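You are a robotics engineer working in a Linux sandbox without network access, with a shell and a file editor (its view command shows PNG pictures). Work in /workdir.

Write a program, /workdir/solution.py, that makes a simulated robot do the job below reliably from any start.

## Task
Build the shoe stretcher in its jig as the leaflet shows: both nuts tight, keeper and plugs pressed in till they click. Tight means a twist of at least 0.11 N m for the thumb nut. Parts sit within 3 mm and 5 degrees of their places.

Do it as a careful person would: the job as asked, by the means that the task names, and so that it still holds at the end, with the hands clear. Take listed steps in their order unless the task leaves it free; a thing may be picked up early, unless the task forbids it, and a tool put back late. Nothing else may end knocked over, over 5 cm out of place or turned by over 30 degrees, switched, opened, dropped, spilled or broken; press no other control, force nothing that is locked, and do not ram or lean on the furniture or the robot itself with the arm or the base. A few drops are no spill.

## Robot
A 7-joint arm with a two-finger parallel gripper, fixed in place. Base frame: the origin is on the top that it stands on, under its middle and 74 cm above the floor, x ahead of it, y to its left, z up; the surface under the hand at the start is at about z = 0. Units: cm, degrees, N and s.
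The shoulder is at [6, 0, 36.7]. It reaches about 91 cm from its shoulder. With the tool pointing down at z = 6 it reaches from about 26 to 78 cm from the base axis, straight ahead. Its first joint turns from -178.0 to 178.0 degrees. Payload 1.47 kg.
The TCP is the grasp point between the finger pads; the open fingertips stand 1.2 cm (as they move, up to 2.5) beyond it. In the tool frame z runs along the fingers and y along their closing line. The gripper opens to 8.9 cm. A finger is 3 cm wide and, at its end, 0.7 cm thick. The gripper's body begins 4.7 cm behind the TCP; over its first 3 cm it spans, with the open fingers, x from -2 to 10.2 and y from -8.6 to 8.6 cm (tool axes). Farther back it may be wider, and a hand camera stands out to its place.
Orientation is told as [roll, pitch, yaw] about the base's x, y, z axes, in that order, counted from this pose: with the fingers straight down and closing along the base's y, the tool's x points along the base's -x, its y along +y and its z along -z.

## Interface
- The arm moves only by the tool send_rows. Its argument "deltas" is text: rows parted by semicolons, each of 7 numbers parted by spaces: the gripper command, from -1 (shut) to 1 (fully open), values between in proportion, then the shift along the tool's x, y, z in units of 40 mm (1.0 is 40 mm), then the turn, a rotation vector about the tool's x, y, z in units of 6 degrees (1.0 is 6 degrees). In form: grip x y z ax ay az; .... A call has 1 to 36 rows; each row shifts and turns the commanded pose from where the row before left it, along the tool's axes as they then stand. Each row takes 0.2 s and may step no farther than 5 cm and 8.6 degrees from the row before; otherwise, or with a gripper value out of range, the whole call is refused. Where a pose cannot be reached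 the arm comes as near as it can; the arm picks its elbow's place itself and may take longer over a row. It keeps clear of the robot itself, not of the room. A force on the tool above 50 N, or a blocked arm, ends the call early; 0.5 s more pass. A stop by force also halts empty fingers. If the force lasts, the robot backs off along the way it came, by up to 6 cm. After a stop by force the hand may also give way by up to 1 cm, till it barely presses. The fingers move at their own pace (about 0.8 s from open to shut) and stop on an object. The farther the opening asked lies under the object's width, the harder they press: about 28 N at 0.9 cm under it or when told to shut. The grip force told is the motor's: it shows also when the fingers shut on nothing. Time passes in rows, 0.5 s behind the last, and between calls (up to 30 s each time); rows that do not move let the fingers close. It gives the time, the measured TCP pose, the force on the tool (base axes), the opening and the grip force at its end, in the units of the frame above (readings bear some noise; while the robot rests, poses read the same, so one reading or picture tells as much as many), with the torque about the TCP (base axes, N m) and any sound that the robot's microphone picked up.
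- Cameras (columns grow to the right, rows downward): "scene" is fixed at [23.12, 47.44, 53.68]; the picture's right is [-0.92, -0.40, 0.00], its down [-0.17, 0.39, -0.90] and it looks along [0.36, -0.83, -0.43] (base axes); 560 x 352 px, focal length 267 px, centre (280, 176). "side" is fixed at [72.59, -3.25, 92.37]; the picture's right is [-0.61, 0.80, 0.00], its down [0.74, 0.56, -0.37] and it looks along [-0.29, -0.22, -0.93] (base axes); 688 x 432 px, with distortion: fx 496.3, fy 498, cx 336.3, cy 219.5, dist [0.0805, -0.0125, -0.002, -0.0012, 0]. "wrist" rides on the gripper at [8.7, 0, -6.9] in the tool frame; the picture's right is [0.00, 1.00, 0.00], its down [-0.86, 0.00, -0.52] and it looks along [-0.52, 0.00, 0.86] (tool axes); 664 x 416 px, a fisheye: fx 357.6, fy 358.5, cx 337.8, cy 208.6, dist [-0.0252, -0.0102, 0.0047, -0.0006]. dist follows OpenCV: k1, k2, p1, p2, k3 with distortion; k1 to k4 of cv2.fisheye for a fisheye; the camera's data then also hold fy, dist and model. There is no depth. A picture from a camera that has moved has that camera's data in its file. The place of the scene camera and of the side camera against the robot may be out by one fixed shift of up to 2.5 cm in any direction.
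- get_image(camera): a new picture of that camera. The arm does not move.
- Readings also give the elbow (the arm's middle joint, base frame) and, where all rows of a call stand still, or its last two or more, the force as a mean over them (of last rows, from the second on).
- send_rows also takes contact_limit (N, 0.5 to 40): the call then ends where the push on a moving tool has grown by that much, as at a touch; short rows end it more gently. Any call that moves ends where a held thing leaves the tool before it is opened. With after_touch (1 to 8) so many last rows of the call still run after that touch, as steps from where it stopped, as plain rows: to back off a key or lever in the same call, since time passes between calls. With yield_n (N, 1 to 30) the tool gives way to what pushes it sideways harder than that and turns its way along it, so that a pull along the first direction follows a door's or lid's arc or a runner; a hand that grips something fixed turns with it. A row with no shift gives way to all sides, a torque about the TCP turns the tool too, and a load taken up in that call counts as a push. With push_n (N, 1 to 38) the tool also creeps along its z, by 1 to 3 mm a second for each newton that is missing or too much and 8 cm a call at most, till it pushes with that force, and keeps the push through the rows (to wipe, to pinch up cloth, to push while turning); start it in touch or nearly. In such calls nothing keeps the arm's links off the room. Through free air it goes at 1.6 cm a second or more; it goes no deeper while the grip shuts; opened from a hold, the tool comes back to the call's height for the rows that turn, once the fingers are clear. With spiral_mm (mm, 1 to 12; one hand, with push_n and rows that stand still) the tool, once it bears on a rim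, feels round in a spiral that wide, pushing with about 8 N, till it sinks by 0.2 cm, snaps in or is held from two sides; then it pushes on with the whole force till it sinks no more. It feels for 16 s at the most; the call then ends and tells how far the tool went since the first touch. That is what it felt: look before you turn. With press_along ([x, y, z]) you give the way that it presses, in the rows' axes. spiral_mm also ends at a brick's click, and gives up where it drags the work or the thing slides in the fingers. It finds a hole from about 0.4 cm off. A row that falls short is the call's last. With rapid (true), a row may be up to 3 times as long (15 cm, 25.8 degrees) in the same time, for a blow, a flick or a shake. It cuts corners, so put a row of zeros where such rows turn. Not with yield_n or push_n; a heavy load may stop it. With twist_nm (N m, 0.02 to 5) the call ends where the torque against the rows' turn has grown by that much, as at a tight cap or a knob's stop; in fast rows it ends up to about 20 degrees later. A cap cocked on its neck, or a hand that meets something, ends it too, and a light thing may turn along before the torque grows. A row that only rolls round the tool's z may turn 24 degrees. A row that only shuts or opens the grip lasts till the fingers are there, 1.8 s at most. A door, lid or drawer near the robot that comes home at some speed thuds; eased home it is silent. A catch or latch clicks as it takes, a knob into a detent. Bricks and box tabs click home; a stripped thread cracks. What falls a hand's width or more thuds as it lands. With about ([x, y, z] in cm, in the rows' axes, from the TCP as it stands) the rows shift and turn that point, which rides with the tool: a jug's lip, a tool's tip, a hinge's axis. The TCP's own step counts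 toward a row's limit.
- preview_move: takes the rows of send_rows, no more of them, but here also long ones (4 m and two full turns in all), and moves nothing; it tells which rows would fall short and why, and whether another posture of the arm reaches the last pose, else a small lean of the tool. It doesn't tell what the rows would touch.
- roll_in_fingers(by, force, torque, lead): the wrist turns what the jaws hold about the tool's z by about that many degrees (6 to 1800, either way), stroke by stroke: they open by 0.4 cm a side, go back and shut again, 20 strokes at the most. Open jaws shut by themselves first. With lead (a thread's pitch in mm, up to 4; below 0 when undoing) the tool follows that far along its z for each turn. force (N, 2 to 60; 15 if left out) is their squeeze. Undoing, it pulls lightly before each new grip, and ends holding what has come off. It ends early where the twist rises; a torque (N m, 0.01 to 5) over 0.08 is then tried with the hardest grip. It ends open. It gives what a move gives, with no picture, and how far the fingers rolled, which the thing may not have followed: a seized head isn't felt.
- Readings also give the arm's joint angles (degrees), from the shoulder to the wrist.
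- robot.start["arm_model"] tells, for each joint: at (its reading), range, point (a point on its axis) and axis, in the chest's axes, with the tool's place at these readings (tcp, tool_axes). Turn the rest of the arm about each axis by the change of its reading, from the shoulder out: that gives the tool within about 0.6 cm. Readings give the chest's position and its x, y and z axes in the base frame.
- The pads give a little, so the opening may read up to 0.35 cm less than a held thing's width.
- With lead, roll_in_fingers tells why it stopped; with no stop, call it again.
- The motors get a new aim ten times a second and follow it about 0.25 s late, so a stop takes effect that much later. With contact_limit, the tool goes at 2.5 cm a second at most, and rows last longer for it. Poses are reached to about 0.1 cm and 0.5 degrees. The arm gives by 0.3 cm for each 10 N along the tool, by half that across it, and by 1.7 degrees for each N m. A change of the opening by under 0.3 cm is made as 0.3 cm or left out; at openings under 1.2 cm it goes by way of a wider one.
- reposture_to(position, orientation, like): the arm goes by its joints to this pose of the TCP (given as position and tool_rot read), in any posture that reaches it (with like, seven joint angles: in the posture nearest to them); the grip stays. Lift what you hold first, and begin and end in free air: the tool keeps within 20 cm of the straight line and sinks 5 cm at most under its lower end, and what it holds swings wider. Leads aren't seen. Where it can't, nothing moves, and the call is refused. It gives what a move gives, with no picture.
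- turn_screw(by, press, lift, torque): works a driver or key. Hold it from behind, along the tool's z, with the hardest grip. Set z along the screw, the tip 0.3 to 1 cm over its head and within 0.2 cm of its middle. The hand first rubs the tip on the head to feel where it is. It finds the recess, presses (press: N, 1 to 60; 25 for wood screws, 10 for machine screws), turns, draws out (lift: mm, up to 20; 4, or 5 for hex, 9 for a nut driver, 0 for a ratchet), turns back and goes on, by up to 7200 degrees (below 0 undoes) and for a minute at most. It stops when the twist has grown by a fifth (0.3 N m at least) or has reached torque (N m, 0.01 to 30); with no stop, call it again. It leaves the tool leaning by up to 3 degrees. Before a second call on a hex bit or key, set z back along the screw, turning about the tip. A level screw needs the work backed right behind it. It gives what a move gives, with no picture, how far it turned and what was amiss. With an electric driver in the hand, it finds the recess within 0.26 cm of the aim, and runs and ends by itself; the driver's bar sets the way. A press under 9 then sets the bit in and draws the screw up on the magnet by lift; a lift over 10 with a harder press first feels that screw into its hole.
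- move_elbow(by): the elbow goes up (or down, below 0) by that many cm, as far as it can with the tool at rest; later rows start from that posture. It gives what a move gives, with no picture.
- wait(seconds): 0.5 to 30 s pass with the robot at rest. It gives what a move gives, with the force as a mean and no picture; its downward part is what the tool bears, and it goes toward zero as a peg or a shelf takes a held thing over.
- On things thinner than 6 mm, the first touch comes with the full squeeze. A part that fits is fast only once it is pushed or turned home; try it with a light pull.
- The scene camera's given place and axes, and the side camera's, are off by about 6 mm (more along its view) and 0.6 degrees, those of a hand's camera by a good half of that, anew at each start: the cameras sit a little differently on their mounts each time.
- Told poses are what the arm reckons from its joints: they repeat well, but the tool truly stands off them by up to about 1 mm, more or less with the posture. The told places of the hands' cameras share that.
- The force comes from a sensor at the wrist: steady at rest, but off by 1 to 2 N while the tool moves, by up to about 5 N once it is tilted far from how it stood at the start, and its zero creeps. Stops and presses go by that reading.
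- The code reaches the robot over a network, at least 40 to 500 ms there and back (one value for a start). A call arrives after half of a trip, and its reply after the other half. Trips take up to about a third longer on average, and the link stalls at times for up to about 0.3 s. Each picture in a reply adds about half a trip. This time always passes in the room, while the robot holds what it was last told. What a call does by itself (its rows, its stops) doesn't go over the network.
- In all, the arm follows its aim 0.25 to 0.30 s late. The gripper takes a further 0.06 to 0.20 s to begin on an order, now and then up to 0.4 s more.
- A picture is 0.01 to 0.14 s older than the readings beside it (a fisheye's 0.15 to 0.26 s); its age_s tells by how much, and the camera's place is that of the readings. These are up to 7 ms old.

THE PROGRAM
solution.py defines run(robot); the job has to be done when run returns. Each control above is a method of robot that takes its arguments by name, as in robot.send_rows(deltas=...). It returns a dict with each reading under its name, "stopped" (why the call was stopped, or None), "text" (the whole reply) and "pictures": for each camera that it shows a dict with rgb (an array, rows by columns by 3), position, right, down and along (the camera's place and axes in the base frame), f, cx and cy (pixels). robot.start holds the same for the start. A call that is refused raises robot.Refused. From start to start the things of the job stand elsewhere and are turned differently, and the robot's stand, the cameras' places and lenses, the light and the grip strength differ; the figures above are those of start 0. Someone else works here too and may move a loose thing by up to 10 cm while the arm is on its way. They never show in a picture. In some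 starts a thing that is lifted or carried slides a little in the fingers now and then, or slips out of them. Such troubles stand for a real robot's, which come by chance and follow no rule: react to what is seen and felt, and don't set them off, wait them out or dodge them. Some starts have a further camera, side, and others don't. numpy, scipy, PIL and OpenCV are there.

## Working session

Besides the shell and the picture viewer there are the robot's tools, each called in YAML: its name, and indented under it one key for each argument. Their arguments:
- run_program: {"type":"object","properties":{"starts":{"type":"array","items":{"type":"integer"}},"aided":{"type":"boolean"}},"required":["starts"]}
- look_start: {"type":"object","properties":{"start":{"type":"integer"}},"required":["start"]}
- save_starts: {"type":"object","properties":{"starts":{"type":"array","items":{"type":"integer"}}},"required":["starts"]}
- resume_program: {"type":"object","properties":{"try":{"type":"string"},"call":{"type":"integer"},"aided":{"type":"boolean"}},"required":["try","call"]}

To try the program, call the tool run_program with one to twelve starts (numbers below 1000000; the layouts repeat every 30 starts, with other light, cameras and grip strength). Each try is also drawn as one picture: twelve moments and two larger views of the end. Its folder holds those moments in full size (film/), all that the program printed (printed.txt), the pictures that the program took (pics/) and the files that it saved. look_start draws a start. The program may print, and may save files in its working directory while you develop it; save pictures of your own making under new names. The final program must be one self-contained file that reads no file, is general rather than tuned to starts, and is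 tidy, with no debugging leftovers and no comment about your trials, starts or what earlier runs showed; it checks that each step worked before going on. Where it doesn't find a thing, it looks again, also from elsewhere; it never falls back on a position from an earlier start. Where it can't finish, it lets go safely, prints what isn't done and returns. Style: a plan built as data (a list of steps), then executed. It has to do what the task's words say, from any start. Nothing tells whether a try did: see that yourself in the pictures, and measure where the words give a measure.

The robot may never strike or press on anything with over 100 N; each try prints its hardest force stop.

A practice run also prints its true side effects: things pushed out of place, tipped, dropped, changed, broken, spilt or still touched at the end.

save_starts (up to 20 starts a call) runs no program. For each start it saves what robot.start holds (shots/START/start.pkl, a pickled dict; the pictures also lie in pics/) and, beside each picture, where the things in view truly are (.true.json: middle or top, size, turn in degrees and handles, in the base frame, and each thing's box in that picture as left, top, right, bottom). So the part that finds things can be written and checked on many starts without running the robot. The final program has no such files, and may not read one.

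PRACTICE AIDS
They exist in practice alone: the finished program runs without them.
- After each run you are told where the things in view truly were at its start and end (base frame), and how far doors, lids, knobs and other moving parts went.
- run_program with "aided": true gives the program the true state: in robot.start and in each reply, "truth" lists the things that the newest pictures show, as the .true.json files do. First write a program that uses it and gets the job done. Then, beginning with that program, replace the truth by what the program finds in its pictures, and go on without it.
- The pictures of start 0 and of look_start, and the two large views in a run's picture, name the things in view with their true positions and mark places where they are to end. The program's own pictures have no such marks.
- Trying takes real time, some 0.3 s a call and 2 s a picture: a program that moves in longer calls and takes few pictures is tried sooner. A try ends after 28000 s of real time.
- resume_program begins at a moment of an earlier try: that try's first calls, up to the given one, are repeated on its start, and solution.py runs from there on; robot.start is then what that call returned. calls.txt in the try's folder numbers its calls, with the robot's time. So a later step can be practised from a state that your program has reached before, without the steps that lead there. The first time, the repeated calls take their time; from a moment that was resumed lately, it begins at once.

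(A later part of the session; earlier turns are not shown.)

```bash
cd /workdir/dev; cat src/50_hand.py src/70_eye.py; cat debug.py
```

```text
# ---------------------------------------------------------------- moving the hand

GIVE = 0.03  # cm for each N along the tool


class Hand:
    """Moves the hand by rows and keeps track of where it is."""

    def __init__(self, robot):
        self.robot, self.chain = robot, Chain(robot.start)
        self.lens = Lens()
        self.asked, self.load, self.gripped, self.clicked = FULL_OPENING, np.zeros((0, 3)), 0.0, False
        self.bumps = []
        self.note(robot.start)
        self.aim, self.unloaded = self.pose, self.force

    def note(self, reply):
        self.reply = reply
        self.pose = pose(reply['position'], Rotation.from_euler('xyz', reply['tool_rot'], degrees=True).as_matrix() @ DOWN)
        self.joints, self.opening = rad(reply['joint angles']), reply['width']
        self.force = np.array(reply['ft_force'], float)
        self.clicked |= any(sound in str(reply.get('heard')) for sound in ('snap', 'click'))
        if self.gripped and (self.opening < 0.4 * self.gripped or 'left the tool' in (reply['stopped'] or '')):
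            self.load, self.gripped, self.aim = np.zeros((0, 3)), 0.0, self.pose
            raise Trouble('a part slipped out of the fingers')
        return reply

    def still(self):
        return [2 * self.asked / FULL_OPENING - 1, 0, 0, 0, 0, 0, 0]

    def rows(self, poses, step=4.0, swing=rad(8)):
        rows, last = [], self.aim
        for goal in poses:
            far, angle = gap(last, goal)
            count = max(1, math.ceil(far / step), math.ceil(angle / swing))
            for T in between(last, goal, np.arange(1, count + 1) / count):
                move = inv(last) @ T
                rows.append([self.still()[0], *move[:3, 3] / 4, *turn_of(move[:3, :3]) / rad(6)])
                last = T
        return rows

    def send(self, rows, **options):
        text = '; '.join(' '.join('%.5f' % v for v in row) for row in rows)
        return self.note(self.robot.send_rows(deltas=text, **options))

    def follow(self, poses, step=4.0, swing=rad(8), **options):
        """Goes through the poses in straight lines; tells whether it came to the last one unhindered."""
        rows = self.rows(poses, step, swing)
        for first in range(0, len(rows), 36):
            if self.send(rows[first:first + 36], **options)['stopped']:
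                self.aim = self.pose
                return False
        far, angle = gap(self.pose, poses[-1])
        arrived = far < 0.3 and angle < rad(1.5)
        self.aim = between(poses[-1], self.pose, [0.3])[0] if arrived else self.pose
        return arrived

    def rise(self, height, step=2.0):
        return self.follow([shifted(self.aim, Z * height)], step)

    def touch(self, goal, force=3.0, step=0.25):
        """Creeps toward a pose till it meets something; tells whether it did."""
        self.unloaded, self.clicked = self.force, False
        self.follow([goal], step, contact_limit=force)
        return bool(self.reply['stopped'])

    def feel_round(self):
        """From a touch on a rim, feels for the hole."""
        self.send([self.still()] * 15, push_n=8, spiral_mm=3.5, press_along=[float(v) for v in -self.pose[2, :3]])
        self.aim = self.pose

    def bear_down(self, most, floor):
        """From a touch, pushes straight down in stages till a click, a force or a height; then eases off.

        Gives the force and the position that it came to.
        The arm gives sideways under load, so each stage also takes back the drift and the side force of the last.
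        """
        start, back, load = self.pose, np.zeros(2), self.force - self.unloaded
        self.aim = aim = shifted(self.aim, -Z * GIVE * max(load[2], 0))
        for stage in range(14):
            if self.clicked or load[2] > most - 2 or self.pose[2, 3] < floor or stage and self.reply['stopped']:
                break
            more = min(most - load[2], 5.0 if stage < 2 else 8.0)
            back = back - 0.8 * ((self.pose - start)[:2, 3] - 0.6 * GIVE * load[:2])
            back, aim = back * (1 + more / max(load[2], 8.0)), shifted(aim, -Z * GIVE * more)
            rows, self.aim = self.rows([shifted(aim, np.r_[back, 0])], 0.1), shifted(aim, np.r_[back, 0])
            self.send(rows + [self.still()] * 2)
            load = self.force - self.unloaded
        if self.reply['stopped']:
            self.aim = self.pose
        reached = self.pose[:3, 3]
        self.follow([pose(reached - np.r_[0.3 * (reached[:2] - start[:2, 3]), -0.03], start[:3, :3])], 0.4)
        return load[2], reached

    def roll(self, degrees, torque, lead):
        """Turns what stands between the open jaws; gives how far the fingers rolled and whether the torque was reached."""
        reply = self.note(self.robot.roll_in_fingers(by=degrees, torque=torque, lead=lead))
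        self.aim, self.asked = self.pose, self.opening
        return abs(reply.get('fingers rolled', 0)), 'torque' in (reply['stopped'] or '')

    def unwind(self):
        """Rolls the wrist well back into its range."""
        self.follow([self.aim @ flat(0, 0, 0, np.clip(self.joints[6], -1.5, 1.5) - self.joints[6])], swing=rad(20))

    def set_opening(self, opening):
        self.asked = float(np.clip(opening, 0, FULL_OPENING))
        self.load, self.gripped = np.zeros((0, 3)), 0.0
        self.send([self.still()])

    def look(self):
        picture = self.robot.get_image(camera='wrist')['pictures']['wrist']
        return View(picture, self.pose, self.opening, self.lens)

    def hull(self, poses, q, opening):
        """For each pose and posture: points on the fingers, the load, the hand's body and the arm."""
        return np.concatenate([apply(poses, np.r_[finger_points(opening)[::3], self.load, body_points(opening)]),
                               link_points(self.chain.forward(q)[1]) - Z], 1)

    def rooms(self, poses, q, heights, opening):
        points = self.hull(poses, q, opening)
        return points[..., 2] - heights.at(points, True)

    def clearance(self, poses, q, heights, opening):
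        return self.rooms(poses, q, heights, opening).min(1)

    def exits(self, T, q, heights):
        """Free ways up from a pose, straight or toward the middle of the arm's range, each as (poses, last posture)."""
        out = T[:2, 3] - self.chain.shoulder[:2]
        radius = np.linalg.norm(out)
        slide = np.r_[unit(out) * (max(38 - radius, 8) if radius < 52 else min(66 - radius, -8)), 0]
        shifts = [(slide, slide + Z * lift) for lift in (4, 13, 28)]
        if not under_plate(apply(T, self.load)):
            shifts += [(0 * Z, Z * lift) for lift in (0, 4, 8, 13, 20, 28, 36)]
            shifts += [(Z * first, Z * lift + slide) for first, lift in ((0, 4), (2, 6), (4, 8), (8, 13), (4, 20), (8, 30))]
        ways = [[T, shifted(T, first), shifted(T, last)] for first, last in shifts]
        fine = np.concatenate([between(a, b, np.linspace(0.2, 1, 5)) for way in ways for a, b in zip(way, way[1:])])
        postures, free = self.chain.solve(fine, q, 16)
        at_first = self.rooms(T[None], q[None], heights, self.opening)
        rooms = self.rooms(fine, postures, heights, self.opening)
        free &= (rooms > np.minimum(at_first - 0.01, 0.8)).all(1) | (np.linalg.norm((fine - T)[:, :2, 3], axis=1) < 0.01)
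        return [(way[1:], last) for way, last, ok in zip(ways, postures[9::10], free.reshape(-1, 10).all(1)) if ok]

    def route(self, goal, q_goal, heights):
        """Poses that lead up, over whatever is in the way, and down to the goal; None if there are none."""
        q_now = self.chain.solve(self.aim[None], self.joints * (1, 1, 0, 1, 1, 1, 1))[0][0]
        starts = self.exits(self.aim, q_now, heights) or [([self.aim], q_now)]
        ends = self.exits(goal, q_goal, heights)
        pairs = sorted(((a, b) for a in starts for b in ends),
                       key=lambda p: gap(self.aim, p[0][0][-1])[0] + gap(goal, p[1][0][-1])[0] + max(p[0][0][-1][2, 3], p[1][0][-1][2, 3]))
        for (up, qa), (down, qb) in pairs:
            q = np.r_[[qa], joint_line(qa, qb, rad(7))]
            over = self.chain.forward(q)[0]
            if (self.clearance(over, q, heights, self.opening).min() > 2.0
                    and all(np.linalg.norm(over[:, :3, 3] - bump, axis=1).min() > 6 for bump in self.bumps)):
                way = [self.aim] + up + list(over[1:-1]) + down[::-1] + [goal]
                return [b for a, b in zip(way, way[1:]) if max(gap(a, b)) > 1e-3]
        return None

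    def detour(self, goal, q_goal, heights):
        """Poses of a way to the goal that is found by trying postures at random; None if none is found.

        A point of the robot that is close to something at either end may stay as close while it is near that end.
        """
        chain = self.chain
        poses = np.array([self.aim, goal])
        ends = chain.solve(poses, np.array([self.joints, q_goal]))[0]
        at_ends = self.hull(poses, ends, self.opening)

        def free(q):
            poses = chain.forward(q)[0]
            points, ok = self.hull(poses, q, self.opening), poses[:, 2, 2] < 0
            for wide, need in ((True, 2.0), (False, 0.5)):
                for end in at_ends:
                    need = np.where(np.linalg.norm(points - end, axis=2) < 6, np.minimum(need, end[:, 2] - heights.at(end, wide) - 0.1), need)
                ok &= (points[..., 2] - heights.at(points, wide) > need).all(1)
            return ok & [all(np.linalg.norm(T[:3, 3] - bump) > 6 for bump in self.bumps) for T in poses]

        way = joint_way(ends, free)
        return way if way is None else list(chain.forward(way)[0]) + [goal]

    def travel(self, goal, q_goal, heights, opening=None):
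        """Goes to a pose through free air; an empty hand may be given an opening on the way."""
        self.straighten(heights, rad(45 if self.gripped else 28))
        if opening is not None and abs(opening - self.asked) > 0.05:
            self.set_opening(opening)
        for _ in range(3):
            way = self.route(goal, q_goal, heights)
            if way is None:
                way = self.detour(goal, q_goal, heights)
            if way is None:
                raise Trouble('no free way for the hand')
            way = [self.aim] + way
            if len(way) == 1 or self.follow(way[1:], 3.0, rad(6)):
                return
            if self.reply['stopped']:
                self.bumps.append(self.pose[:3, 3])
                passed = np.argmin([sum(gap(self.pose, a)) + sum(gap(self.pose, b)) - sum(gap(a, b)) for a, b in zip(way, way[1:])])
                self.follow(way[passed::-1], 2.0, rad(6))
                raise Trouble('the hand has met something on its way')
            self.rise(5.0)
            self.unwind()
            self.straighten(heights, 0.0)
        raise Trouble('the hand does not come to its place')

    def straighten(self, heights, astray):
        """Takes an arm that has gone astray by this angle out into free air, and there back to the elbow-up posture."""
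        q, reached = (answer[0] for answer in self.chain.solve(self.aim[None]))
        if not reached:
            q = self.chain.solve(self.aim[None], self.joints * (1, 1, 0, 1, 1, 1, 1))[0][0]
        if abs(q - self.joints).max() < astray:
            return
        for way, last in sorted(self.exits(self.aim, q, heights), key=lambda out: gap(self.aim, out[0][-1])[0]):
            if last[1] > rad(-8) and self.clearance(way[-1][None], last[None], heights, self.opening)[0] > 7 and self.follow(way):
                with suppress(self.robot.Refused):
                    self.note(self.robot.reposture_to(position=self.reply['position'], orientation=self.reply['tool_rot'],
                                                      like=[float(a) for a in np.degrees(last)]))
                    self.aim = self.pose
                return

    def camera_poses(self, target, distance, slants, headings):
        """Tool poses from which the camera looks at the target, for each slant from the vertical and each heading."""
        slant, heading = (v.ravel() for v in np.meshgrid(slants, headings))
        axes = hand_axes(heading, rad(31.1) - slant)
        eye = target - distance * axes @ CAMERA_MOUNT[:3, 2]
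        return pose(eye - axes @ CAMERA_MOUNT[:3, 3], axes)


# ---------------------------------------------------------------- looking for things

SEARCH_SPOTS = [(-25, 8), (0, 8), (25, 8), (22, -17), (-24, -16), (-32, 28), (32, 28), (0, -19), (-44, 4), (0, 18)]
UNDER_PLATE = np.array([(11, 19, 3), (11, -10, 3), (-2, 19, 3), (-2, -10, 3), (11, 5, 3)], float)


class Scout:
    """Takes pictures with the hand's camera and keeps the bench's record up to date."""

    def __init__(self, hand):
        self.hand, self.bench, self.dismissed = hand, None, []

    def peer(self, point, heights, distances, slants, others=()):
        """A picture of a point, from the first distance and slant if possible, and from another side than `others`."""
        hand = self.hand
        tools = np.concatenate([hand.camera_poses(point, distance, rad(slants), HEADINGS) for distance in distances])
        costs = np.repeat(0.25 * np.arange(len(distances)), len(tools) // len(distances))
        costs += np.tile(0.3 * np.arange(len(slants)), len(tools) // len(slants))
        eyes = apply(tools, [CAMERA_MOUNT[:3, 3]])[:, 0]
        for other in others:
            along = unit(eyes - point) @ unit(other.eye - point)
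            costs += 4 * np.maximum(along - np.cos(rad(1.1 * slants[0] + 10)), 0)
        q, reached = hand.chain.solve(tools)
        costs += 0.08 * abs(q - hand.joints).sum(1) + 2.0 * ~in_sight(heights, point, eyes, 1.6) + 2 * np.maximum(abs(q[:, 6]) - 2.5, 0)
        costs += 2 * np.maximum(-q[:, 1], 0) + (1.5 * ~in_sight(self.bench.ground, point, eyes, 0.5) if self.bench else 0)
        costs += 5 * behind_stand(eyes[:, None], point + ring(3.0, 1.0, 6)).mean(1)
        free = np.flatnonzero(reached)
        free = free[hand.clearance(tools[free], q[free], heights, FULL_OPENING) > 1.5] if len(free) else free
        best = free[np.argsort(costs[free])]
        for plan, k in [(hand.route, k) for k in best[:6]] + [(hand.detour, k) for k in best[:1]]:
            if plan(tools[k], q[k], heights) is not None:
                hand.travel(tools[k], q[k], heights, FULL_OPENING)
                return hand.look()
        return None

    def pictures(self, point, count, distances, slants, heights=None):
        views, heights = [], heights or self.bench.heights()
        for _ in range(count):
            view = self.peer(point, heights, distances, slants, views)
            views += [view] if view else []
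        return views

    def overview(self, point, heights=None):
        return self.pictures(point, 1, (43, 48, 36), (0, 10, 20, 30, 40, 50), heights)

    def peek(self, point):
        return self.pictures(point, 2, (26, 30, 22), (55, 45, 65, 35))

    def survey(self):
        """Finds the jig, the board and the leaflet, sets the camera right, and notes what lies about."""
        hand, unknown = self.hand, Heights(27.5).plus(robot_stand())
        hand.rise(max(32 - hand.pose[2, 3], 0.5))
        views, jig, ahead = [], None, hand.chain.azimuth(hand.pose)
        for swing in (0, -0.8, 0.8, -1.6, 1.6, 0.4, -0.4):
            if jig is None:
                views += self.overview(hand.chain.shoulder * (1, 1, 0) + 45 * turn(Z * (ahead + swing))[:, 0], unknown)
                jig = spot_jig(views)
        if jig is None:
            raise Trouble('the jig is not to be seen')
        unknown.add(apply(jig, WALL))
        for x, y in SEARCH_SPOTS[:3]:
            views += self.overview(apply(jig, (x, y, 0)), unknown)
        jig = calibrate(views, jig, hand.lens)
        board = find_fixture(BOARD, jig, views, np.arange(0, 14, 0.7), np.arange(12, 19, 0.5))
        leaflet = find_fixture(LEAFLET, jig, views, np.arange(-12, 8, 1.0), np.arange(20, 30, 0.5))
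        if board is None or leaflet is None:
            raise Trouble('the parts board or the leaflet is not to be seen')
        cautious = Bench(jig, board, leaflet).fixtures
        cautious.cells = np.maximum(cautious.cells, 5.5)
        close = self.pictures(apply(jig, (0, 0, JIG_TOP)), 2, (21, 24, 28), (20, 10, 30), cautious)
        views += close
        self.bench = Bench(calibrate(views, jig, hand.lens), board, leaflet)
        hand.lens.greys, hand.lens.board = self.bench.greys(), Thing(BOARD, board).pieces()[:1]
        self.bench.notice_big(views)
        self.bench.notice_small(views)

    def inspect(self, thing):
        """Measures a loose thing from close by and tells whether it is there; forgets it if not."""
        bench, point = self.bench, thing.middle

        def near(points):
            return thing.distance(points) < 2.5

        if thing.shape is SPINDLE:
            views = self.pictures(point, 2, (24, 28, 34), (30, 20, 40, 50))
            T, score = find_spindle(views, near) if views else (None, 0)
            shape, found = SPINDLE, score > 0.35
        elif thing.shape in LEAST_SCORE:
            views = self.pictures(point, 2, (20, 24, 30), (25, 15, 35, 45, 55))
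            kin = [HEEL] if thing.shape is HEEL else [toe for toe in TOES.values() if all(t.shape is not toe for t in bench.things if t.fitted)]
            score, shape, T = (views and find_by_holes(kin, views, bench.floor, near) or [(0, thing.shape, None)])[0]
            found = score > LEAST_SCORE[shape]
            if not found and find_by_outline(thing.shape, point, views, bench.woodwork(thing))[1] > 0.55:
                views += self.pictures(point, 3, (21, 25, 30), (52, 42, 32))
                shape, (T, score) = thing.shape, find_by_outline(thing.shape, point, views, bench.woodwork(thing))
                found = score > 0.72
        else:
            slants = (30, 20, 40, 50) if thing.shape is LINK else (57, 48, 38, 28)
            views = self.pictures(point, 2, (16, 19, 23, 28), slants)
            colour = thing.shape.colour
            shape, T, score = find_small(SMALL[colour], point, views, bench.scene(colour), fine=True)
            twins = [other for other in bench.things_at(apply(T, shape.centre)) if other is not thing] if shape else []
            found = score > 0.4 and not any(other.fitted or other.shape in LEAST_SCORE for other in twins)
            bench.things = [other for other in bench.things if not (found and other in twins)]
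        if found:
            for other in bench.loose(shape) if shape in LEAST_SCORE else ():  # there is one toe half of each hand
                other.shape = thing.shape
            T = levelled(shape, T, views, bench.floor) if shape in LEAST_SCORE else settled(shape, T, bench.floor)
            thing.shape, thing.pose, thing.score = shape, T, score
        else:
            bench.things.remove(thing)
        if views:
            bench.notice_small(views, point, thing.shape.size + 5, but=thing)
        return found

    def find(self, shape, choose):
        """A loose thing of this shape, freshly measured. Looks about until it has one."""
        bench = self.bench
        overviews = [(self.overview, apply(bench.jig, (x, y, 0))) for x, y in SEARCH_SPOTS]
        looks = overviews[3:] + overviews[:3] + [(self.peek, spot) for spot in UNDER_PLATE[bench.holds(UNDER_PLATE)]] + overviews[3:]
        while looks:
            doubts = {thing: sum(thing.distance(point) < 0.3 for point in self.dismissed) for thing in bench.loose(shape)}
            fewest = min(doubts.values(), default=2)
            if fewest < 2 and len(self.dismissed) < 25:
                thing = choose([thing for thing in doubts if doubts[thing] == fewest])
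                point = thing.middle
                if self.inspect(thing) and thing.shape is shape:
                    return thing
                self.dismissed.append(point)
                looks.insert(0, (self.overview, point * (1, 1, 0)))
            elif shape in LEAST_SCORE:
                bench.things = [thing for thing in bench.things if thing not in doubts]
            look, spot = looks.pop(0)
            views = look(spot)
            bench.notice_big(views, 1.05 if len(looks) > 7 else 0.6)
            bench.notice_small(views)
        self.dismissed.clear()
        raise Missing('no %s to be found' % shape.name)




# ================================================================ DEV ONLY
import pickle, time, traceback, functools, os
np.set_printoptions(precision=2, suppress=True, linewidth=200)
LOG = open('log.txt', 'w'); DATA = dict(views=[], events=[]); STATE = dict(b=None, calls=0, depth=0, t0=time.process_time())
def log(*a): print('  ' * STATE['depth'] + ' '.join(str(x) for x in a), file=LOG, flush=True)
def show_pose(T):
    b = STATE['b'].scout.bench
    P = T if b is None else inv(b.jig) @ T
    return '%s y%.1f t%.1f' % (P[:3, 3], np.degrees(yaw_of(P)), np.degrees(tilt_of(P)))
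def brief(x):
    if isinstance(x, np.ndarray): return show_pose(x) if x.shape == (4, 4) else str(x) if x.size < 8 else 'arr%s' % (x.shape,)
    if isinstance(x, Thing): return '<%s %s s%.2f>' % (x.shape.name, show_pose(x.pose), x.score)
    if isinstance(x, (Shape, Step)): return x.name
    if isinstance(x, View): return 'v%d' % x.index
    if isinstance(x, Grasp): return '<grasp c%.2f w%.1f open %.1f/%.1f lean %.0f/%.0f q%s>' % (x.cost, x.grip.width, x.opening, x.release, 180 - np.degrees(tilt_of(x.pick)), 180 - np.degrees(tilt_of(x.put)), np.degrees(x.q_pick).round())
    if isinstance(x, (list, tuple)): return '(' + ', '.join(brief(v) for v in x) + ')'
    if isinstance(x, (float, np.floating)): return '%.2f' % x
    if isinstance(x, (str, int, bool, type(None), np.bool_)): return str(x)
    return ''
def traced(owner, name, dump=False):
    f = owner[name] if isinstance(owner, dict) else getattr(owner, name)
    @functools.wraps(f)
    def g(*a, **k):
        name == 'choose_grasp' or log('>', name, *[brief(x) if not isinstance(x, (Grasp, np.ndarray)) else '' for x in a], '[call %d, t %.0f]' % (STATE['calls'], STATE['b'].hand.reply['clock']))
        if dump:
            b = STATE['b'].bench
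            DATA['events'].append(dict(name=name, view=len(DATA['views']), things=[(t.shape.name, t.shape is TOES[-1], t.pose.copy(), t.fitted, t in a) for t in b.things], jig=b.jig, board=b.board, leaflet=b.leaflet))
        STATE['depth'] += 1
        try: r = f(*a, **k)
        except Trouble as e: log('TROUBLE', e); raise
        finally: STATE['depth'] -= 1
        if name in ('inspect', 'choose_grasp', 'screw', 'press'): log('<', name, brief(r), *[brief(x) + truth_of(x) for x in a if isinstance(x, Thing) and name == 'inspect'])
        return r
    owner.__setitem__(name, g) if isinstance(owner, dict) else setattr(owner, name, g)
def truth_of(t):
    if not STATE.get('truth'): return ''
    c = apply(t.pose, (t.shape.points.min(0) + t.shape.points.max(0)) / 2)
    u = min(STATE['truth'], key=lambda u: np.linalg.norm(c - u['centre']))
    return ' TRUE %s d%s dyaw %.1f tilt %s' % (u['name'], c - u['centre'], np.degrees(wrap(yaw_of(t.pose) - rad(u['yaw']))), u['tilt'])
_look = Hand.look
def look(self):
    v = _look(self); v.index = len(DATA['views']); d = STATE['last']; STATE['truth'] = d.get('truth')
    p = dict(d['pictures']['wrist']); p['rgb'] = cv2.imencode('.png', np.uint8(p['rgb']))[1]
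    DATA['views'].append(dict(tag='', pic=p, hand=v.hand, opening=v.opening, truth=d.get('truth'), joints=self.joints))
    log('view', v.index, 'q', np.degrees(self.joints).round())
    return v
Hand.look = look
_fit = fit
def fit(shape, T, views, *a, **k):
    r = _fit(shape, T, views, *a, **k)
    import sys
    if sys._getframe(1).f_code.co_name not in ('find_small', 'find_by_holes', 'find_spindle', 'fit_spindle', 'levelled', '<listcomp>'):
        log('fit', shape.name, brief(views), 'moved', apply(r[0], shape.centre) - apply(T, shape.centre), np.degrees(turn_of(r[0][:3, :3] @ T[:3, :3].T)), 'agreed %.2f' % r[1], '->', show_pose(r[0]), truth_of(Thing(shape, r[0])).replace(' TRUE ', 'T ') if sys._getframe(1).f_code.co_name != '<genexpr>' else '')
        DATA['events'].append(dict(name='fit', shape=shape.name, right=shape.name == 'toe half' and shape.centre[1] > 0, views=[v.index for v in views], before=T, after=r[0], by=sys._getframe(1).f_code.co_name))
    return r
class Spy:
    def __init__(self, robot): self.r = robot; self.start = robot.start; self.Refused = robot.Refused
    def __getattr__(self, name):
        def call(**k):
            STATE['calls'] += 1; d = STATE['last'] = getattr(self.r, name)(**k)
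            opts = {a: b for a, b in k.items() if a not in ('deltas', 'press_along')}
            extra = [key for key in d if key not in ('position', 'tool_rot', 'ft_force', 'wrist_torque', 'width', 'finger_force', 'joint angles', 'elbow', 'clock', 'stopped', 'text', 'pictures', 'truth', 'chest position', 'chest axes', 'mean force', 'stops so far') and 'joints allow' not in key and 'stopped in' not in key]
            if name != 'get_image' and (opts or d.get('stopped') or extra):
                log('#%d' % STATE['calls'], name, opts if name != 'reposture_to' else '', 'p%s q%s F%s M%s w%.2f' % (d['position'], np.int32(d['joint angles']), d['ft_force'], d['wrist_torque'], d['width']), (d['stopped'] or '').replace("the force on the tool changed by as much as was asked; the commanded pose now lies on the row's line, as far along as the tool got", 'TOUCH').replace('; the commanded pose is now the measured one', ''), {x: d[x] for x in extra} or '',
                    *[l for l in d['text'].splitlines() if l.split(':')[0] not in d and l.strip() and l != d['stopped'] and 'joints allow' not in l])
            return d
        return call
for n in ('take', 'nudge', 'put_aside', 'recover', 'set_down'): traced(Handler, n)
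for n in ('insert', 'press', 'screw', 'check', 'do', 'adopt'): traced(Builder, n)
def after(owner, name, tell):
    f = getattr(owner, name)
    def g(self, *a, **k):
        r = f(self, *a, **k); tell(self, r, *a); return r
    setattr(owner, name, g)
after(Hand, 'touch', lambda h, r, goal, *a: log('touch', r, h.pose[:3, 3] - goal[:3, 3]))
after(Hand, 'feel_round', lambda h, r: log('spiral', h.pose[:3, 3] - STATE['b'].grasp.put[:3, 3]))
after(Hand, 'bear_down', lambda h, r, most, floor: log('pushed %.0f N clicked %s over floor %.2f' % (r[0], h.clicked, r[1][2] - floor) if most > 20 else 'leaned %.0f N %s' % (r[0], r[1] - STATE['b'].put[:3, 3])))
after(Handler, 'look_in_hand', lambda b, r: log('in hand', truth_of(Thing(b.thing.shape, b.hand.pose @ b.held))))
_tap = Builder.tap_in
def tap_in(self, step, put): self.put = put; return _tap(self, step, put)
Builder.tap_in = tap_in
traced(Scout, 'inspect', True); traced(Scout, 'survey'); traced(globals(), 'choose_grasp')
_fit_jig = fit_jig
def fit_jig(views, jig, *a):
    r = _fit_jig(views, jig, *a); log('jig moved', r[:2, 3] - jig[:2, 3], np.degrees(wrap(yaw_of(r) - yaw_of(jig))).round(2)); return r
_init = Builder.__init__
def init(self, robot): _init(self, robot); STATE['b'] = self
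Builder.__init__ = init
for n in ('notice_big', 'notice_small'):
    def wrapn(f, n=n):
        def g(self, *a, **k):
            before = list(self.things); f(self, *a, **k)
            for t in before:
                if t not in self.things: log(n, '-', brief(t))
            for t in self.things:
                if t not in before: log(n, '+', brief(t), truth_of(t) if len(a[0]) < 3 else '')
        return g
    setattr(Bench, n, wrapn(getattr(Bench, n)))
_run = globals().get('main', run)
def run(robot):
    try: _run(Spy(robot))
    except Exception: traceback.print_exc(file=LOG); print('CRASH', traceback.format_exc().splitlines()[-1])
    b = STATE['b']; DATA.update(mount=b.hand.lens.mount, gains=b.hand.lens.gains, arm={k: robot.start[k] for k in ('arm_model', 'chest position')})
    if b.bench: DATA.update(jig=b.bench.jig, board=b.bench.board, leaflet=b.bench.leaflet)
    pickle.dump(DATA, open('data.pkl', 'wb')); log('end calls %d views %d clock %.0f cpu %.0f' % (STATE['calls'], len(DATA['views']), b.hand.reply['clock'], time.process_time() - STATE['t0']))
```

```bash
cd /workdir/dev; cat src/60_grasp.py src/55_bench.py
```

```text
# ---------------------------------------------------------------- choosing a grasp

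SLIDES = (0, -0.6, 0.6, -1.15, 1.15)
STEEPEST = rad(76)
TABLE_CORNER = (-50, -35)  # in the jig's frame
HEADINGS = rad(np.arange(0, 360, 15))
NUDGE_WAYS = np.r_[HEADINGS, rad([end + bias for end in (0, 180) for bias in (-2.5, -1.5, -0.7, 0.7, 1.5, 2.5)])]
# The play of each open finger, the margin kept round the fingers, and what such a grasp costs.
PLAYS = ((0.7, 0.1, 0.0), (0.4, 0.1, 0.4), (0.24, 0.1, 1.0), (0.16, 0.1, 2.0), (1.3, 0.1, 2.5), (0.5, -0.03, 3.0), (0.2, -0.03, 4.0))


@dataclass
class Grasp:
    """The tool's poses, postures and openings where it takes a thing and where it lets go."""
    cost: float
    grip: Grip
    pick: np.ndarray
    q_pick: np.ndarray
    opening: float
    put: np.ndarray
    q_put: np.ndarray
    release: float
    drop: float


def pinches(grip, up):
    """Tool poses that take a grip, in the frame of a thing in which `up` is the vertical; and a cost for each."""
    if grip.around is None:
        closings = np.array([grip.across, -grip.across])
    else:
        level = np.cross(grip.around, up)
        first = unit(level) if np.linalg.norm(level) > 0.03 else Y
        closings = turn(rad(np.arange(0, 360, 15))[:, None] * grip.around) @ first
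    closings = closings[abs(closings @ up) < 0.55]
    y = np.repeat(closings, 72, 0)
    pitch = np.tile(rad(np.arange(0, 360, 5)), len(closings))[:, None]
    down = unit(y * y[:, 2:] - Z + 1e-6 * np.cross(y, X))
    z = np.cos(pitch) * down + np.sin(pitch) * np.cross(y, down)
    axes = np.stack([np.cross(y, z), y, z], -1)[z @ up < -0.3]
    offsets = np.array([(slide, 0, depth - tip_depth(grip.width)) for depth in grip.depths for slide in SLIDES])
    costs = np.array([1.2 * abs(slide) + 1.5 * abs(depth - grip.depths[0]) + 12 * max(0.1 - depth, 0) + grip.rough
                      for depth in grip.depths for slide in SLIDES])
    tools = pose(np.array(grip.centre) + offsets @ np.swapaxes(axes, 1, 2), axes[:, None])
    return tools.reshape(-1, 4, 4), np.tile(costs, len(axes))


def lean_cost(ups):
    """From the vertical in the tool's frame: grows as the tool leans, and faster as its closing line leaves the level."""
    return (np.arccos(np.clip(-ups[..., 2], -1, 1)) / rad(40)) ** 2 + (ups[..., 1] / 0.3) ** 2


def level_costs(poses, holds, width, lean):
    """For each hold: its least lean cost at one of a thing's poses; infinite if it leans too far or dips into the table."""
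    rows = np.unique(poses[:, 2].round(3), axis=0)[:, None, None] @ holds
    tips = np.c_[box((-1.5, 1.5), (-width / 2 - 0.7, width / 2 + 0.7), [tip_depth(width)]), np.ones(4)]
    free = ((rows[:, :, 0] @ tips.T).min(-1) > 0.12) & (rows[:, :, 0, 2] < -np.cos(lean))
    return np.where(free, lean_cost(rows[:, :, 0]), np.inf).min(0)


def widest_play(tools, grip, open_heights, shut_heights):
    """For each tool pose: the widest opening at which the fingers are free, and its cost, infinite if there is none."""
    openings, costs = np.zeros(len(tools)), np.full(len(tools), np.inf)
    left = np.flatnonzero(shut_heights.room(apply(tools, finger_points(grip.width + 0.5, grip.width + 0.4, -0.03))) > 0)
    for play, margin, cost in PLAYS:
        opening = max(grip.width + 2 * play, 1.3)
        free = np.minimum(open_heights.room(apply(tools[left], finger_points(opening, None, margin))),
                          shut_heights.room(apply(tools[left], finger_points(opening, grip.width + 0.4 - 3 * margin, margin)))) > margin + 0.03
        openings[left[free]], costs[left[free]] = opening, cost
        left = left[~free]
    return openings, costs


def arm_cost(chain, tools, width, heights):
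    """For each tool pose: the posture, and its cost, infinite where the arm can't take it or meets something."""
    q, reached = chain.solve(tools)
    reached &= chain.solve(shifted(tools, Z * 6.0), q, 8)[1]
    room = np.minimum(heights.room(apply(tools, body_points(width + 1.0)), True),
                      heights.room(link_points(chain.forward(q)[1]), True) - 0.5)
    costs = np.maximum(2 - room, 0) + 2 * np.maximum(abs(q[:, 6]) - rad(140), 0) + 8 * np.maximum(q[:, 3] - rad(155), 0)
    return q, np.where(reached & (room > 0.4), costs, np.inf)


def choose_grasp(chain, heights, thing, goals, rough=False, drop=0.0, lean=STEEPEST, via=()):
    """The best grasp that takes a thing to one of the goal poses, among `heights` that leave the thing out; or None.

    The hand may let go `drop` above the goal and lean by up to `lean` there; it has to be free for the motions `via` from there.
    """
    best, whole = None, heights.plus(thing.pieces())
    for grip in (grip for grip in thing.shape.grips if rough or not grip.rough):
        holds, costs = pinches(grip, thing.pose[2, :3])
        costs = (costs + 0.6 * level_costs(thing.pose[None], holds, grip.width, STEEPEST)
                 + (0.6 if rough else 2.0) * level_costs(goals, holds, grip.width, lean))
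        order, rest = np.argsort(costs)[:np.isfinite(costs).sum()], heights.plus(thing.pieces(grip.pieces))
        for first in range(0, len(order), 150):
            batch = order[first:first + 150]
            if best and costs[batch[0]] > best.cost:
                break
            picks = thing.pose @ holds[batch]
            openings, total = widest_play(picks, grip, whole, rest)
            free = np.flatnonzero(np.isfinite(total))
            if not len(free):
                continue
            q, strain = arm_cost(chain, picks[free], grip.width, whole)
            total = total[free] + costs[batch[free]] + strain
            for k in np.argsort(total):
                if total[k] < (best.cost if best else np.inf):
                    puts = goals @ holds[batch[free[k]]]
                    leaning = lean_cost(puts[:, 2])
                    puts = puts[leaning < leaning.min() + 0.3]
                    releases, extra = widest_play(shifted(puts, Z * drop), grip, heights, heights)
                    fit_in = np.flatnonzero(np.isfinite(extra))
                    if not len(fit_in):
                        continue
                    q_put, strain = arm_cost(chain, puts[fit_in], grip.width, heights)
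                    strain += sum(arm_cost(chain, motion @ puts[fit_in], grip.width, heights)[1] for motion in via)
                    extra = 0.5 * extra[fit_in] + strain + 0.05 * abs(q_put - q[k]).sum(1)
                    m = extra.argmin()
                    if total[k] + extra[m] < (best.cost if best else np.inf):
                        best = Grasp(total[k] + extra[m], grip, picks[free[k]], q[k], openings[free[k]],
                                     puts[fit_in[m]], q_put[m], releases[fit_in[m]], drop)
    return best


def choose_push(chain, heights, point, along):
    """The pose and posture in which the shut fingertips press down on a point, lying along a line if they can."""
    yaw, pitch, roll = (v.ravel() for v in np.meshgrid(HEADINGS, rad([0, -15, 15, -30, 30]), rad([0, -12, 12, -24, 24])))
    axes = hand_axes(yaw, pitch, roll)
    tips = np.c_[1.5 * np.sign(-axes[:, 2, 0].round(3)), 0.7 * np.sign(-axes[:, 2, 1].round(3)), np.full(len(yaw), tip_depth(0))]
    tools = pose(point - (axes @ tips[..., None])[..., 0], axes)
    q, costs = arm_cost(chain, tools, 0.0, heights)
    costs += 3 * abs(pitch) + 2 * abs(roll) + 0.3 * abs(axes[:, :, 1] @ along) + 0.1 * abs(q[:, 6])
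    costs[heights.room(apply(tools, finger_points(0))) < 0.15] = np.inf
    if not np.isfinite(costs.min()):
        raise Trouble('no way to press')
    return tools[costs.argmin()], q[costs.argmin()]


def choose_nudge(chain, heights, thing, ahead):
    """How the shut fingertips can slide a hemmed-in small thing into the open: tool pose, posture and shift; or None."""
    body = thing.middle + 0.7 * (apply(thing.pose, thing.shape.points) - thing.middle)
    floor, top = np.percentile(apply(thing.pose, thing.shape.points)[:, 2], (0, 100))
    fingers = finger_points(0, margin=0.05)

    def hemmed(point):
        around = point * (1, 1, 0) + np.r_[ring(1.8, floor + 0.4), ring(2.8, floor + 0.4), ring(5.5, floor + 8)]
        return (around[:, 2] < heights.at(around)).mean()

    pushes = [(3 * hemmed(thing.middle + length * way) + 0.03 * length, length, way)
              for way in turn((ahead + NUDGE_WAYS)[:, None] * Z)[:, :, 0] for length in (3, 5, 8, 12, 16, 20, 25, 32)
              if heights.room(np.concatenate([body + s * way for s in np.arange(0.5, length + 1, 0.5)])) > 0]
    for cost, length, way in sorted(pushes, key=lambda push: push[0]):
        if cost - 0.03 * length > 3 * hemmed(thing.middle) - 0.4:
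            continue
        yaw, pitch, roll = (v.ravel() for v in np.meshgrid(math.atan2(way[1], way[0]) + HEADINGS[::6],
                                                           rad([0, -20, 20, -40, 40]), rad([0, -15, 15, -30, 30, -45, 45])))
        axes = hand_axes(yaw, pitch, roll)
        points = fingers @ np.swapaxes(axes, 1, 2)
        rise = points[..., 2] - points[..., 2].min(1, keepdims=True)
        tips = (points * (rise < 0.6)[..., None]).sum(1) / (rise < 0.6).sum(1)[:, None]
        front = np.where(rise < 2.0, (points - tips[:, None]) @ way, 0).max(1)
        behind = ((thing.middle - body) @ way).max() / 0.7 + 0.4
        tools = pose((thing.middle - tips - (front + behind)[:, None] * way) * (1, 1, 0)
                     + Z * (floor + 0.25 - points[..., 2].min(1, keepdims=True)), axes)
        costs = abs(pitch) + abs(roll) + 0.3 * abs(axes[:, :, 0] @ way)
        offsets = box([0], (0, -0.3, 0.3, -0.6, 0.6), (0, 0.2 * min(top - floor, 1.5))) @ np.array([way, np.cross(Z, way), Z])
        tools = shifted(tools, offsets[:, None]).reshape(-1, 4, 4)
        shift, costs = (length + 0.4) * way, (costs + np.linalg.norm(offsets, axis=1)[:, None]).ravel()
        for share in np.linspace(0, 1, 2 * length):
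            free = heights.room(apply(shifted(tools, share * shift), fingers)) > 0.1
            tools, costs = tools[free], costs[free]
        for share in (1, 0.75, 0.5, 0.25, 0) if len(tools) else ():
            q, strain = arm_cost(chain, shifted(tools, share * shift), -1.0, heights)
            costs += strain / 5
        if np.isfinite(costs).any():
            return tools[costs.argmin()], q[costs.argmin()], shift
    return None


def equivalents(shape, T):
    """All poses in which a shape fills the same place as at T."""
    spins = [flat(0, 0, 0, yaw) for yaw in rad(np.arange(0, 360, 15))] if shape.round else [np.eye(4)]
    return np.array([T @ spin @ flip for spin in spins for flip in shape.alike])


def nearest_like(shape, seat, T):
    """Of the poses in which a shape fills the seat, the one that is turned least from T."""
    poses = [seat @ flip for flip in shape.alike]
    if shape.round:
        poses = [P @ flat(0, 0, 0, yaw_of(inv(P) @ T)) for P in poses]
    return min(poses, key=lambda P: gap(P, T)[1])


def resting(shape, attitude, yaws):
    """Poses in which a shape rests on the plane z = 0 with its centre over the origin."""
    rotations = turn(yaws[:, None] * Z) @ attitude
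    return pose(-(rotations @ shape.centre) * (1, 1, 0) - Z * (shape.points @ attitude[2]).min(), rotations)


def lay_bys(bench, thing, attitude, shoulder):
    """Poses on free stretches of the table, within easy reach, where a thing can wait."""
    heights = bench.heights(thing)
    heights.add(apply(bench.jig, box((-22, 19), (-8, 8), [1])))
    room = Heights(cells=cv2.distanceTransform(np.uint8(heights.cells < 0.05), cv2.DIST_L2, 5) * Heights.CELL)
    edge = thing.shape.size + 3
    spots = box(np.arange(TABLE_CORNER[0] + edge, 42, 2.0), np.arange(TABLE_CORNER[1] + edge, 20, 2.0), [0])
    spots, to_edge = apply(bench.jig, spots), (spots[:, :2] - TABLE_CORNER).min(1)
    radius = np.linalg.norm((spots - shoulder)[:, :2], axis=1)
    usual = (0.12 * np.maximum(abs(radius - 50) - 6, 0) + 0.2 * np.maximum(22 - to_edge, 0)
             + 0.02 * np.linalg.norm(spots - thing.middle, axis=1))
    goals = []
    for T in resting(thing.shape, attitude, rad(np.arange(0, 360, 30))):
        free = room.at(spots[:, None] + apply(T, thing.shape.points[::3])).min(1)
        costs = np.where((free > 2.0) & (radius > 30) & (radius < 68), usual + 0.35 * np.maximum(7 - free, 0), np.inf)
        order = np.argsort(costs)[:60]
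        goals += [shifted(T, spots[k]) for k in order[thinned(spots[order], 6.0)[:3]] if np.isfinite(costs[k])]
    return np.array([like for goal in goals for like in equivalents(thing.shape, goal)])


# ---------------------------------------------------------------- what is known of the bench

SMALL = {'red': [SLEEVE], 'steel': [LINK], 'brass': [NUT, KEEPER, SPACER], 'black': [PLUG, KNURLED_NUT]}
LEAST_SCORE = {HEEL: 4.8, TOES[1]: 4.4, TOES[-1]: 4.4}


@dataclass(eq=False)
class Thing:
    shape: Shape
    pose: np.ndarray
    score: float = 0.0
    fitted: bool = False
    home: bool = False
    presses: int = 0

    @property
    def middle(self):
        return apply(self.pose, self.shape.centre)

    def pieces(self, but=()):
        return [apply(self.pose, piece) for k, (piece, _) in enumerate(self.shape.pieces) if k not in but]

    def distance(self, points):
        """How far points lie from the thing's box."""
        local, corners = apply(inv(self.pose), points), self.shape.points
        return np.linalg.norm(local - np.clip(local, corners.min(0), corners.max(0)), axis=-1)

    def covers(self, point):
        """Whether a point lies in the thing or all but on it."""
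        local = np.r_[apply(inv(self.pose), point), 1]
        return any((faces @ local).max() < 0.3 for faces in self.shape.faces)


class Bench:
    """The jig, the fixtures round it and the things that lie about."""

    def __init__(self, jig, board, leaflet):
        self.jig, self.board, self.leaflet, self.things = jig, board, leaflet, []
        self.ground = Heights()
        self.ground.add(apply(jig, prism(JIG_OUTLINE, 0, JIG_TOP)))
        for pocket in POCKETS:
            self.ground.add(apply(jig, prism(pocket, 0, 0)), POCKET_FLOOR, sunk=True)
        for piece, _ in BOARD.pieces:
            self.ground.add(apply(board, piece))
        for hole in BOARD.holes:
            self.ground.add(apply(board, hole + ring(0.45, 0, 8)), 1.0, sunk=True)
        self.fixtures = self.ground.plus(robot_stand() + leaflet_steps(leaflet) + [apply(jig, piece) for piece in NEXT_JOB + [WALL]])

    def greys(self):
        """Pieces that cover the jig's pockets and the leaflet, which in the shade look much like a plug."""
        return ([apply(self.jig, prism(pocket, POCKET_FLOOR, JIG_TOP)) for pocket in POCKETS]
                + [apply(self.leaflet, box((x, x + 3), ys, [0]) @ LEAN.T) for x in range(-21, 21, 3) for ys in ((0, 4), (4, 10))])

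    @property
    def floor(self):
        """What a loose thing may rest on."""
        return self.ground.plus(piece for thing in self.things if thing.fitted for piece in thing.pieces())

    def heights(self, *without):
        return self.fixtures.plus(piece for thing in self.things if thing not in without for piece in thing.pieces())

    def exposed(self, thing):
        """A thing's shape with only those marks that no part fitted to it covers."""
        covers = [apply(inv(thing.pose) @ t.pose, t.shape.points) for t in self.things if t.fitted and t.shape not in LEAST_SCORE]

        def free(point):
            return all(np.linalg.norm(points - point, axis=1).min() > 1.1 for points in covers)

        return replace(thing.shape, holes=[hole for hole in thing.shape.holes if free(hole)],
                       pieces=[(piece, colour if free(piece.mean(0)) else None) for piece, colour in thing.shape.pieces])

    def holds(self, points):
        """Whether points lie in this job's part of the bench."""
        x, y, _ = apply(inv(self.jig), points).T
        along, behind, _ = apply(inv(self.leaflet), points).T
        return (x > -48.5) & (x < 45.5) & (y > -33) & (y < 43) & ((behind < 0) | (abs(along) > 21))

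    def loose(self, *shapes):
        return sorted((t for t in self.things if t.shape in shapes and not t.fitted), key=lambda t: -t.score)

    def movable(self, *but):
        """The loose parts of this job."""
        return [thing for thing in self.things if thing.shape.grips and not thing.fitted and thing not in but]

    def on_jig(self):
        """The loose parts that lie on the jig or over it, the biggest first."""
        def over(thing):
            x, y, _ = apply(inv(self.jig) @ thing.pose, thing.shape.points).T
            return ((abs(x) < 16.8) & (abs(y) < 5.8)).any()

        return sorted(filter(over, self.movable()), key=lambda t: -t.shape.size)

    def things_at(self, point):
        return [thing for thing in self.things if thing.shape not in (SPINDLE, LINK) and thing.covers(point)]

    def scene(self, colour):
        """The surroundings in which to look for loose small things of a colour."""
        others = [thing for thing in self.things if thing.fitted or thing.shape not in SMALL[colour]]
        hidden = [piece for thing in others for piece, (_, own) in zip(thing.pieces(), thing.shape.pieces)
                  if own == colour or own == 'steel' and colour == 'black' or own and thing.shape is SPINDLE]
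        return Scene(self.floor, self.heights(*(t for t in self.things if t.shape not in LEAST_SCORE)), hidden)

    def woodwork(self, but=None):
        """The surroundings in which to look for a wooden thing by its outline."""
        others = [thing for thing in self.things if thing is not but and (thing.shape in LEAST_SCORE or thing.shape is SPINDLE)]
        hidden = [piece for thing in others for piece in thing.pieces()] + Thing(BOARD, self.board).pieces(but=[0])
        return Scene(self.floor, self.heights(*(thing for thing in self.things if thing not in others)), hidden)

    def notice_big(self, views, least=1.05):
        """Adds the spindle, the toe halves and the heel block where they are not known and the pictures show them.

        A wooden part that does not show its holes has to score `least` by its outline.
        """
        known = [thing.shape for thing in self.things]
        if not views:
            return
        if SPINDLE not in known:
            T, agreed = find_spindle(views, self.holds)
            if agreed > 0.35:
                self.things.append(Thing(SPINDLE, T, agreed))
        for shapes in ([toe for toe in TOES.values() if toe not in known], [HEEL] * (HEEL not in known)):
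            for score, shape, T in find_by_holes(shapes, views, self.floor, self.holds) if shapes else []:
                if score > LEAST_SCORE[shape] and not self.loose(shape) and not self.things_at(apply(T, shape.centre)):
                    self.things.append(Thing(shape, T, score))
        while missing := [shape for shape in LEAST_SCORE if all(thing.shape is not shape for thing in self.things)]:
            scene = self.woodwork()
            spots = timber_spots(views, scene.hidden)
            found = [Thing(shape, *find_by_outline(shape, spot, [view for view in views if view.sees(spot)], scene))
                     for spot in spots[self.holds(spots)] for shape in missing]
            if all(thing.score < least for thing in found):
                break
            self.things.append(max(found, key=lambda thing: thing.score))

    def notice_small(self, views, centre=None, radius=np.inf, but=None):
        """Renews the loose small things round a centre from the pictures; without a centre, only adds to them."""
        def wanted(points):
            return self.holds(points) & (True if centre is None else np.linalg.norm((points - centre)[:, :2], axis=1) < radius)

        if not views:
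            return
        if centre is not None:
            heights, eyes = self.heights(), np.array([view.eye for view in views])
            for thing in self.loose(*sum(SMALL.values(), [])):
                top = thing.middle + Z * 0.5
                if (thing is not but and wanted(top[None])[0] and all(view.sees(top + ring(1.2, 0, 4)).all() for view in views)
                        and in_sight(heights, top, eyes, 1.6).all()):
                    self.things.remove(thing)
        for colour, shapes in SMALL.items():
            for shape, T, agreed in spot_small(shapes, views, self.scene(colour), wanted):
                middle = apply(T, shape.centre)
                if not self.things_at(middle) and all(np.linalg.norm(t.middle - middle) > 1.3 for t in self.things):
                    self.things.append(Thing(shape, T, agreed))
```

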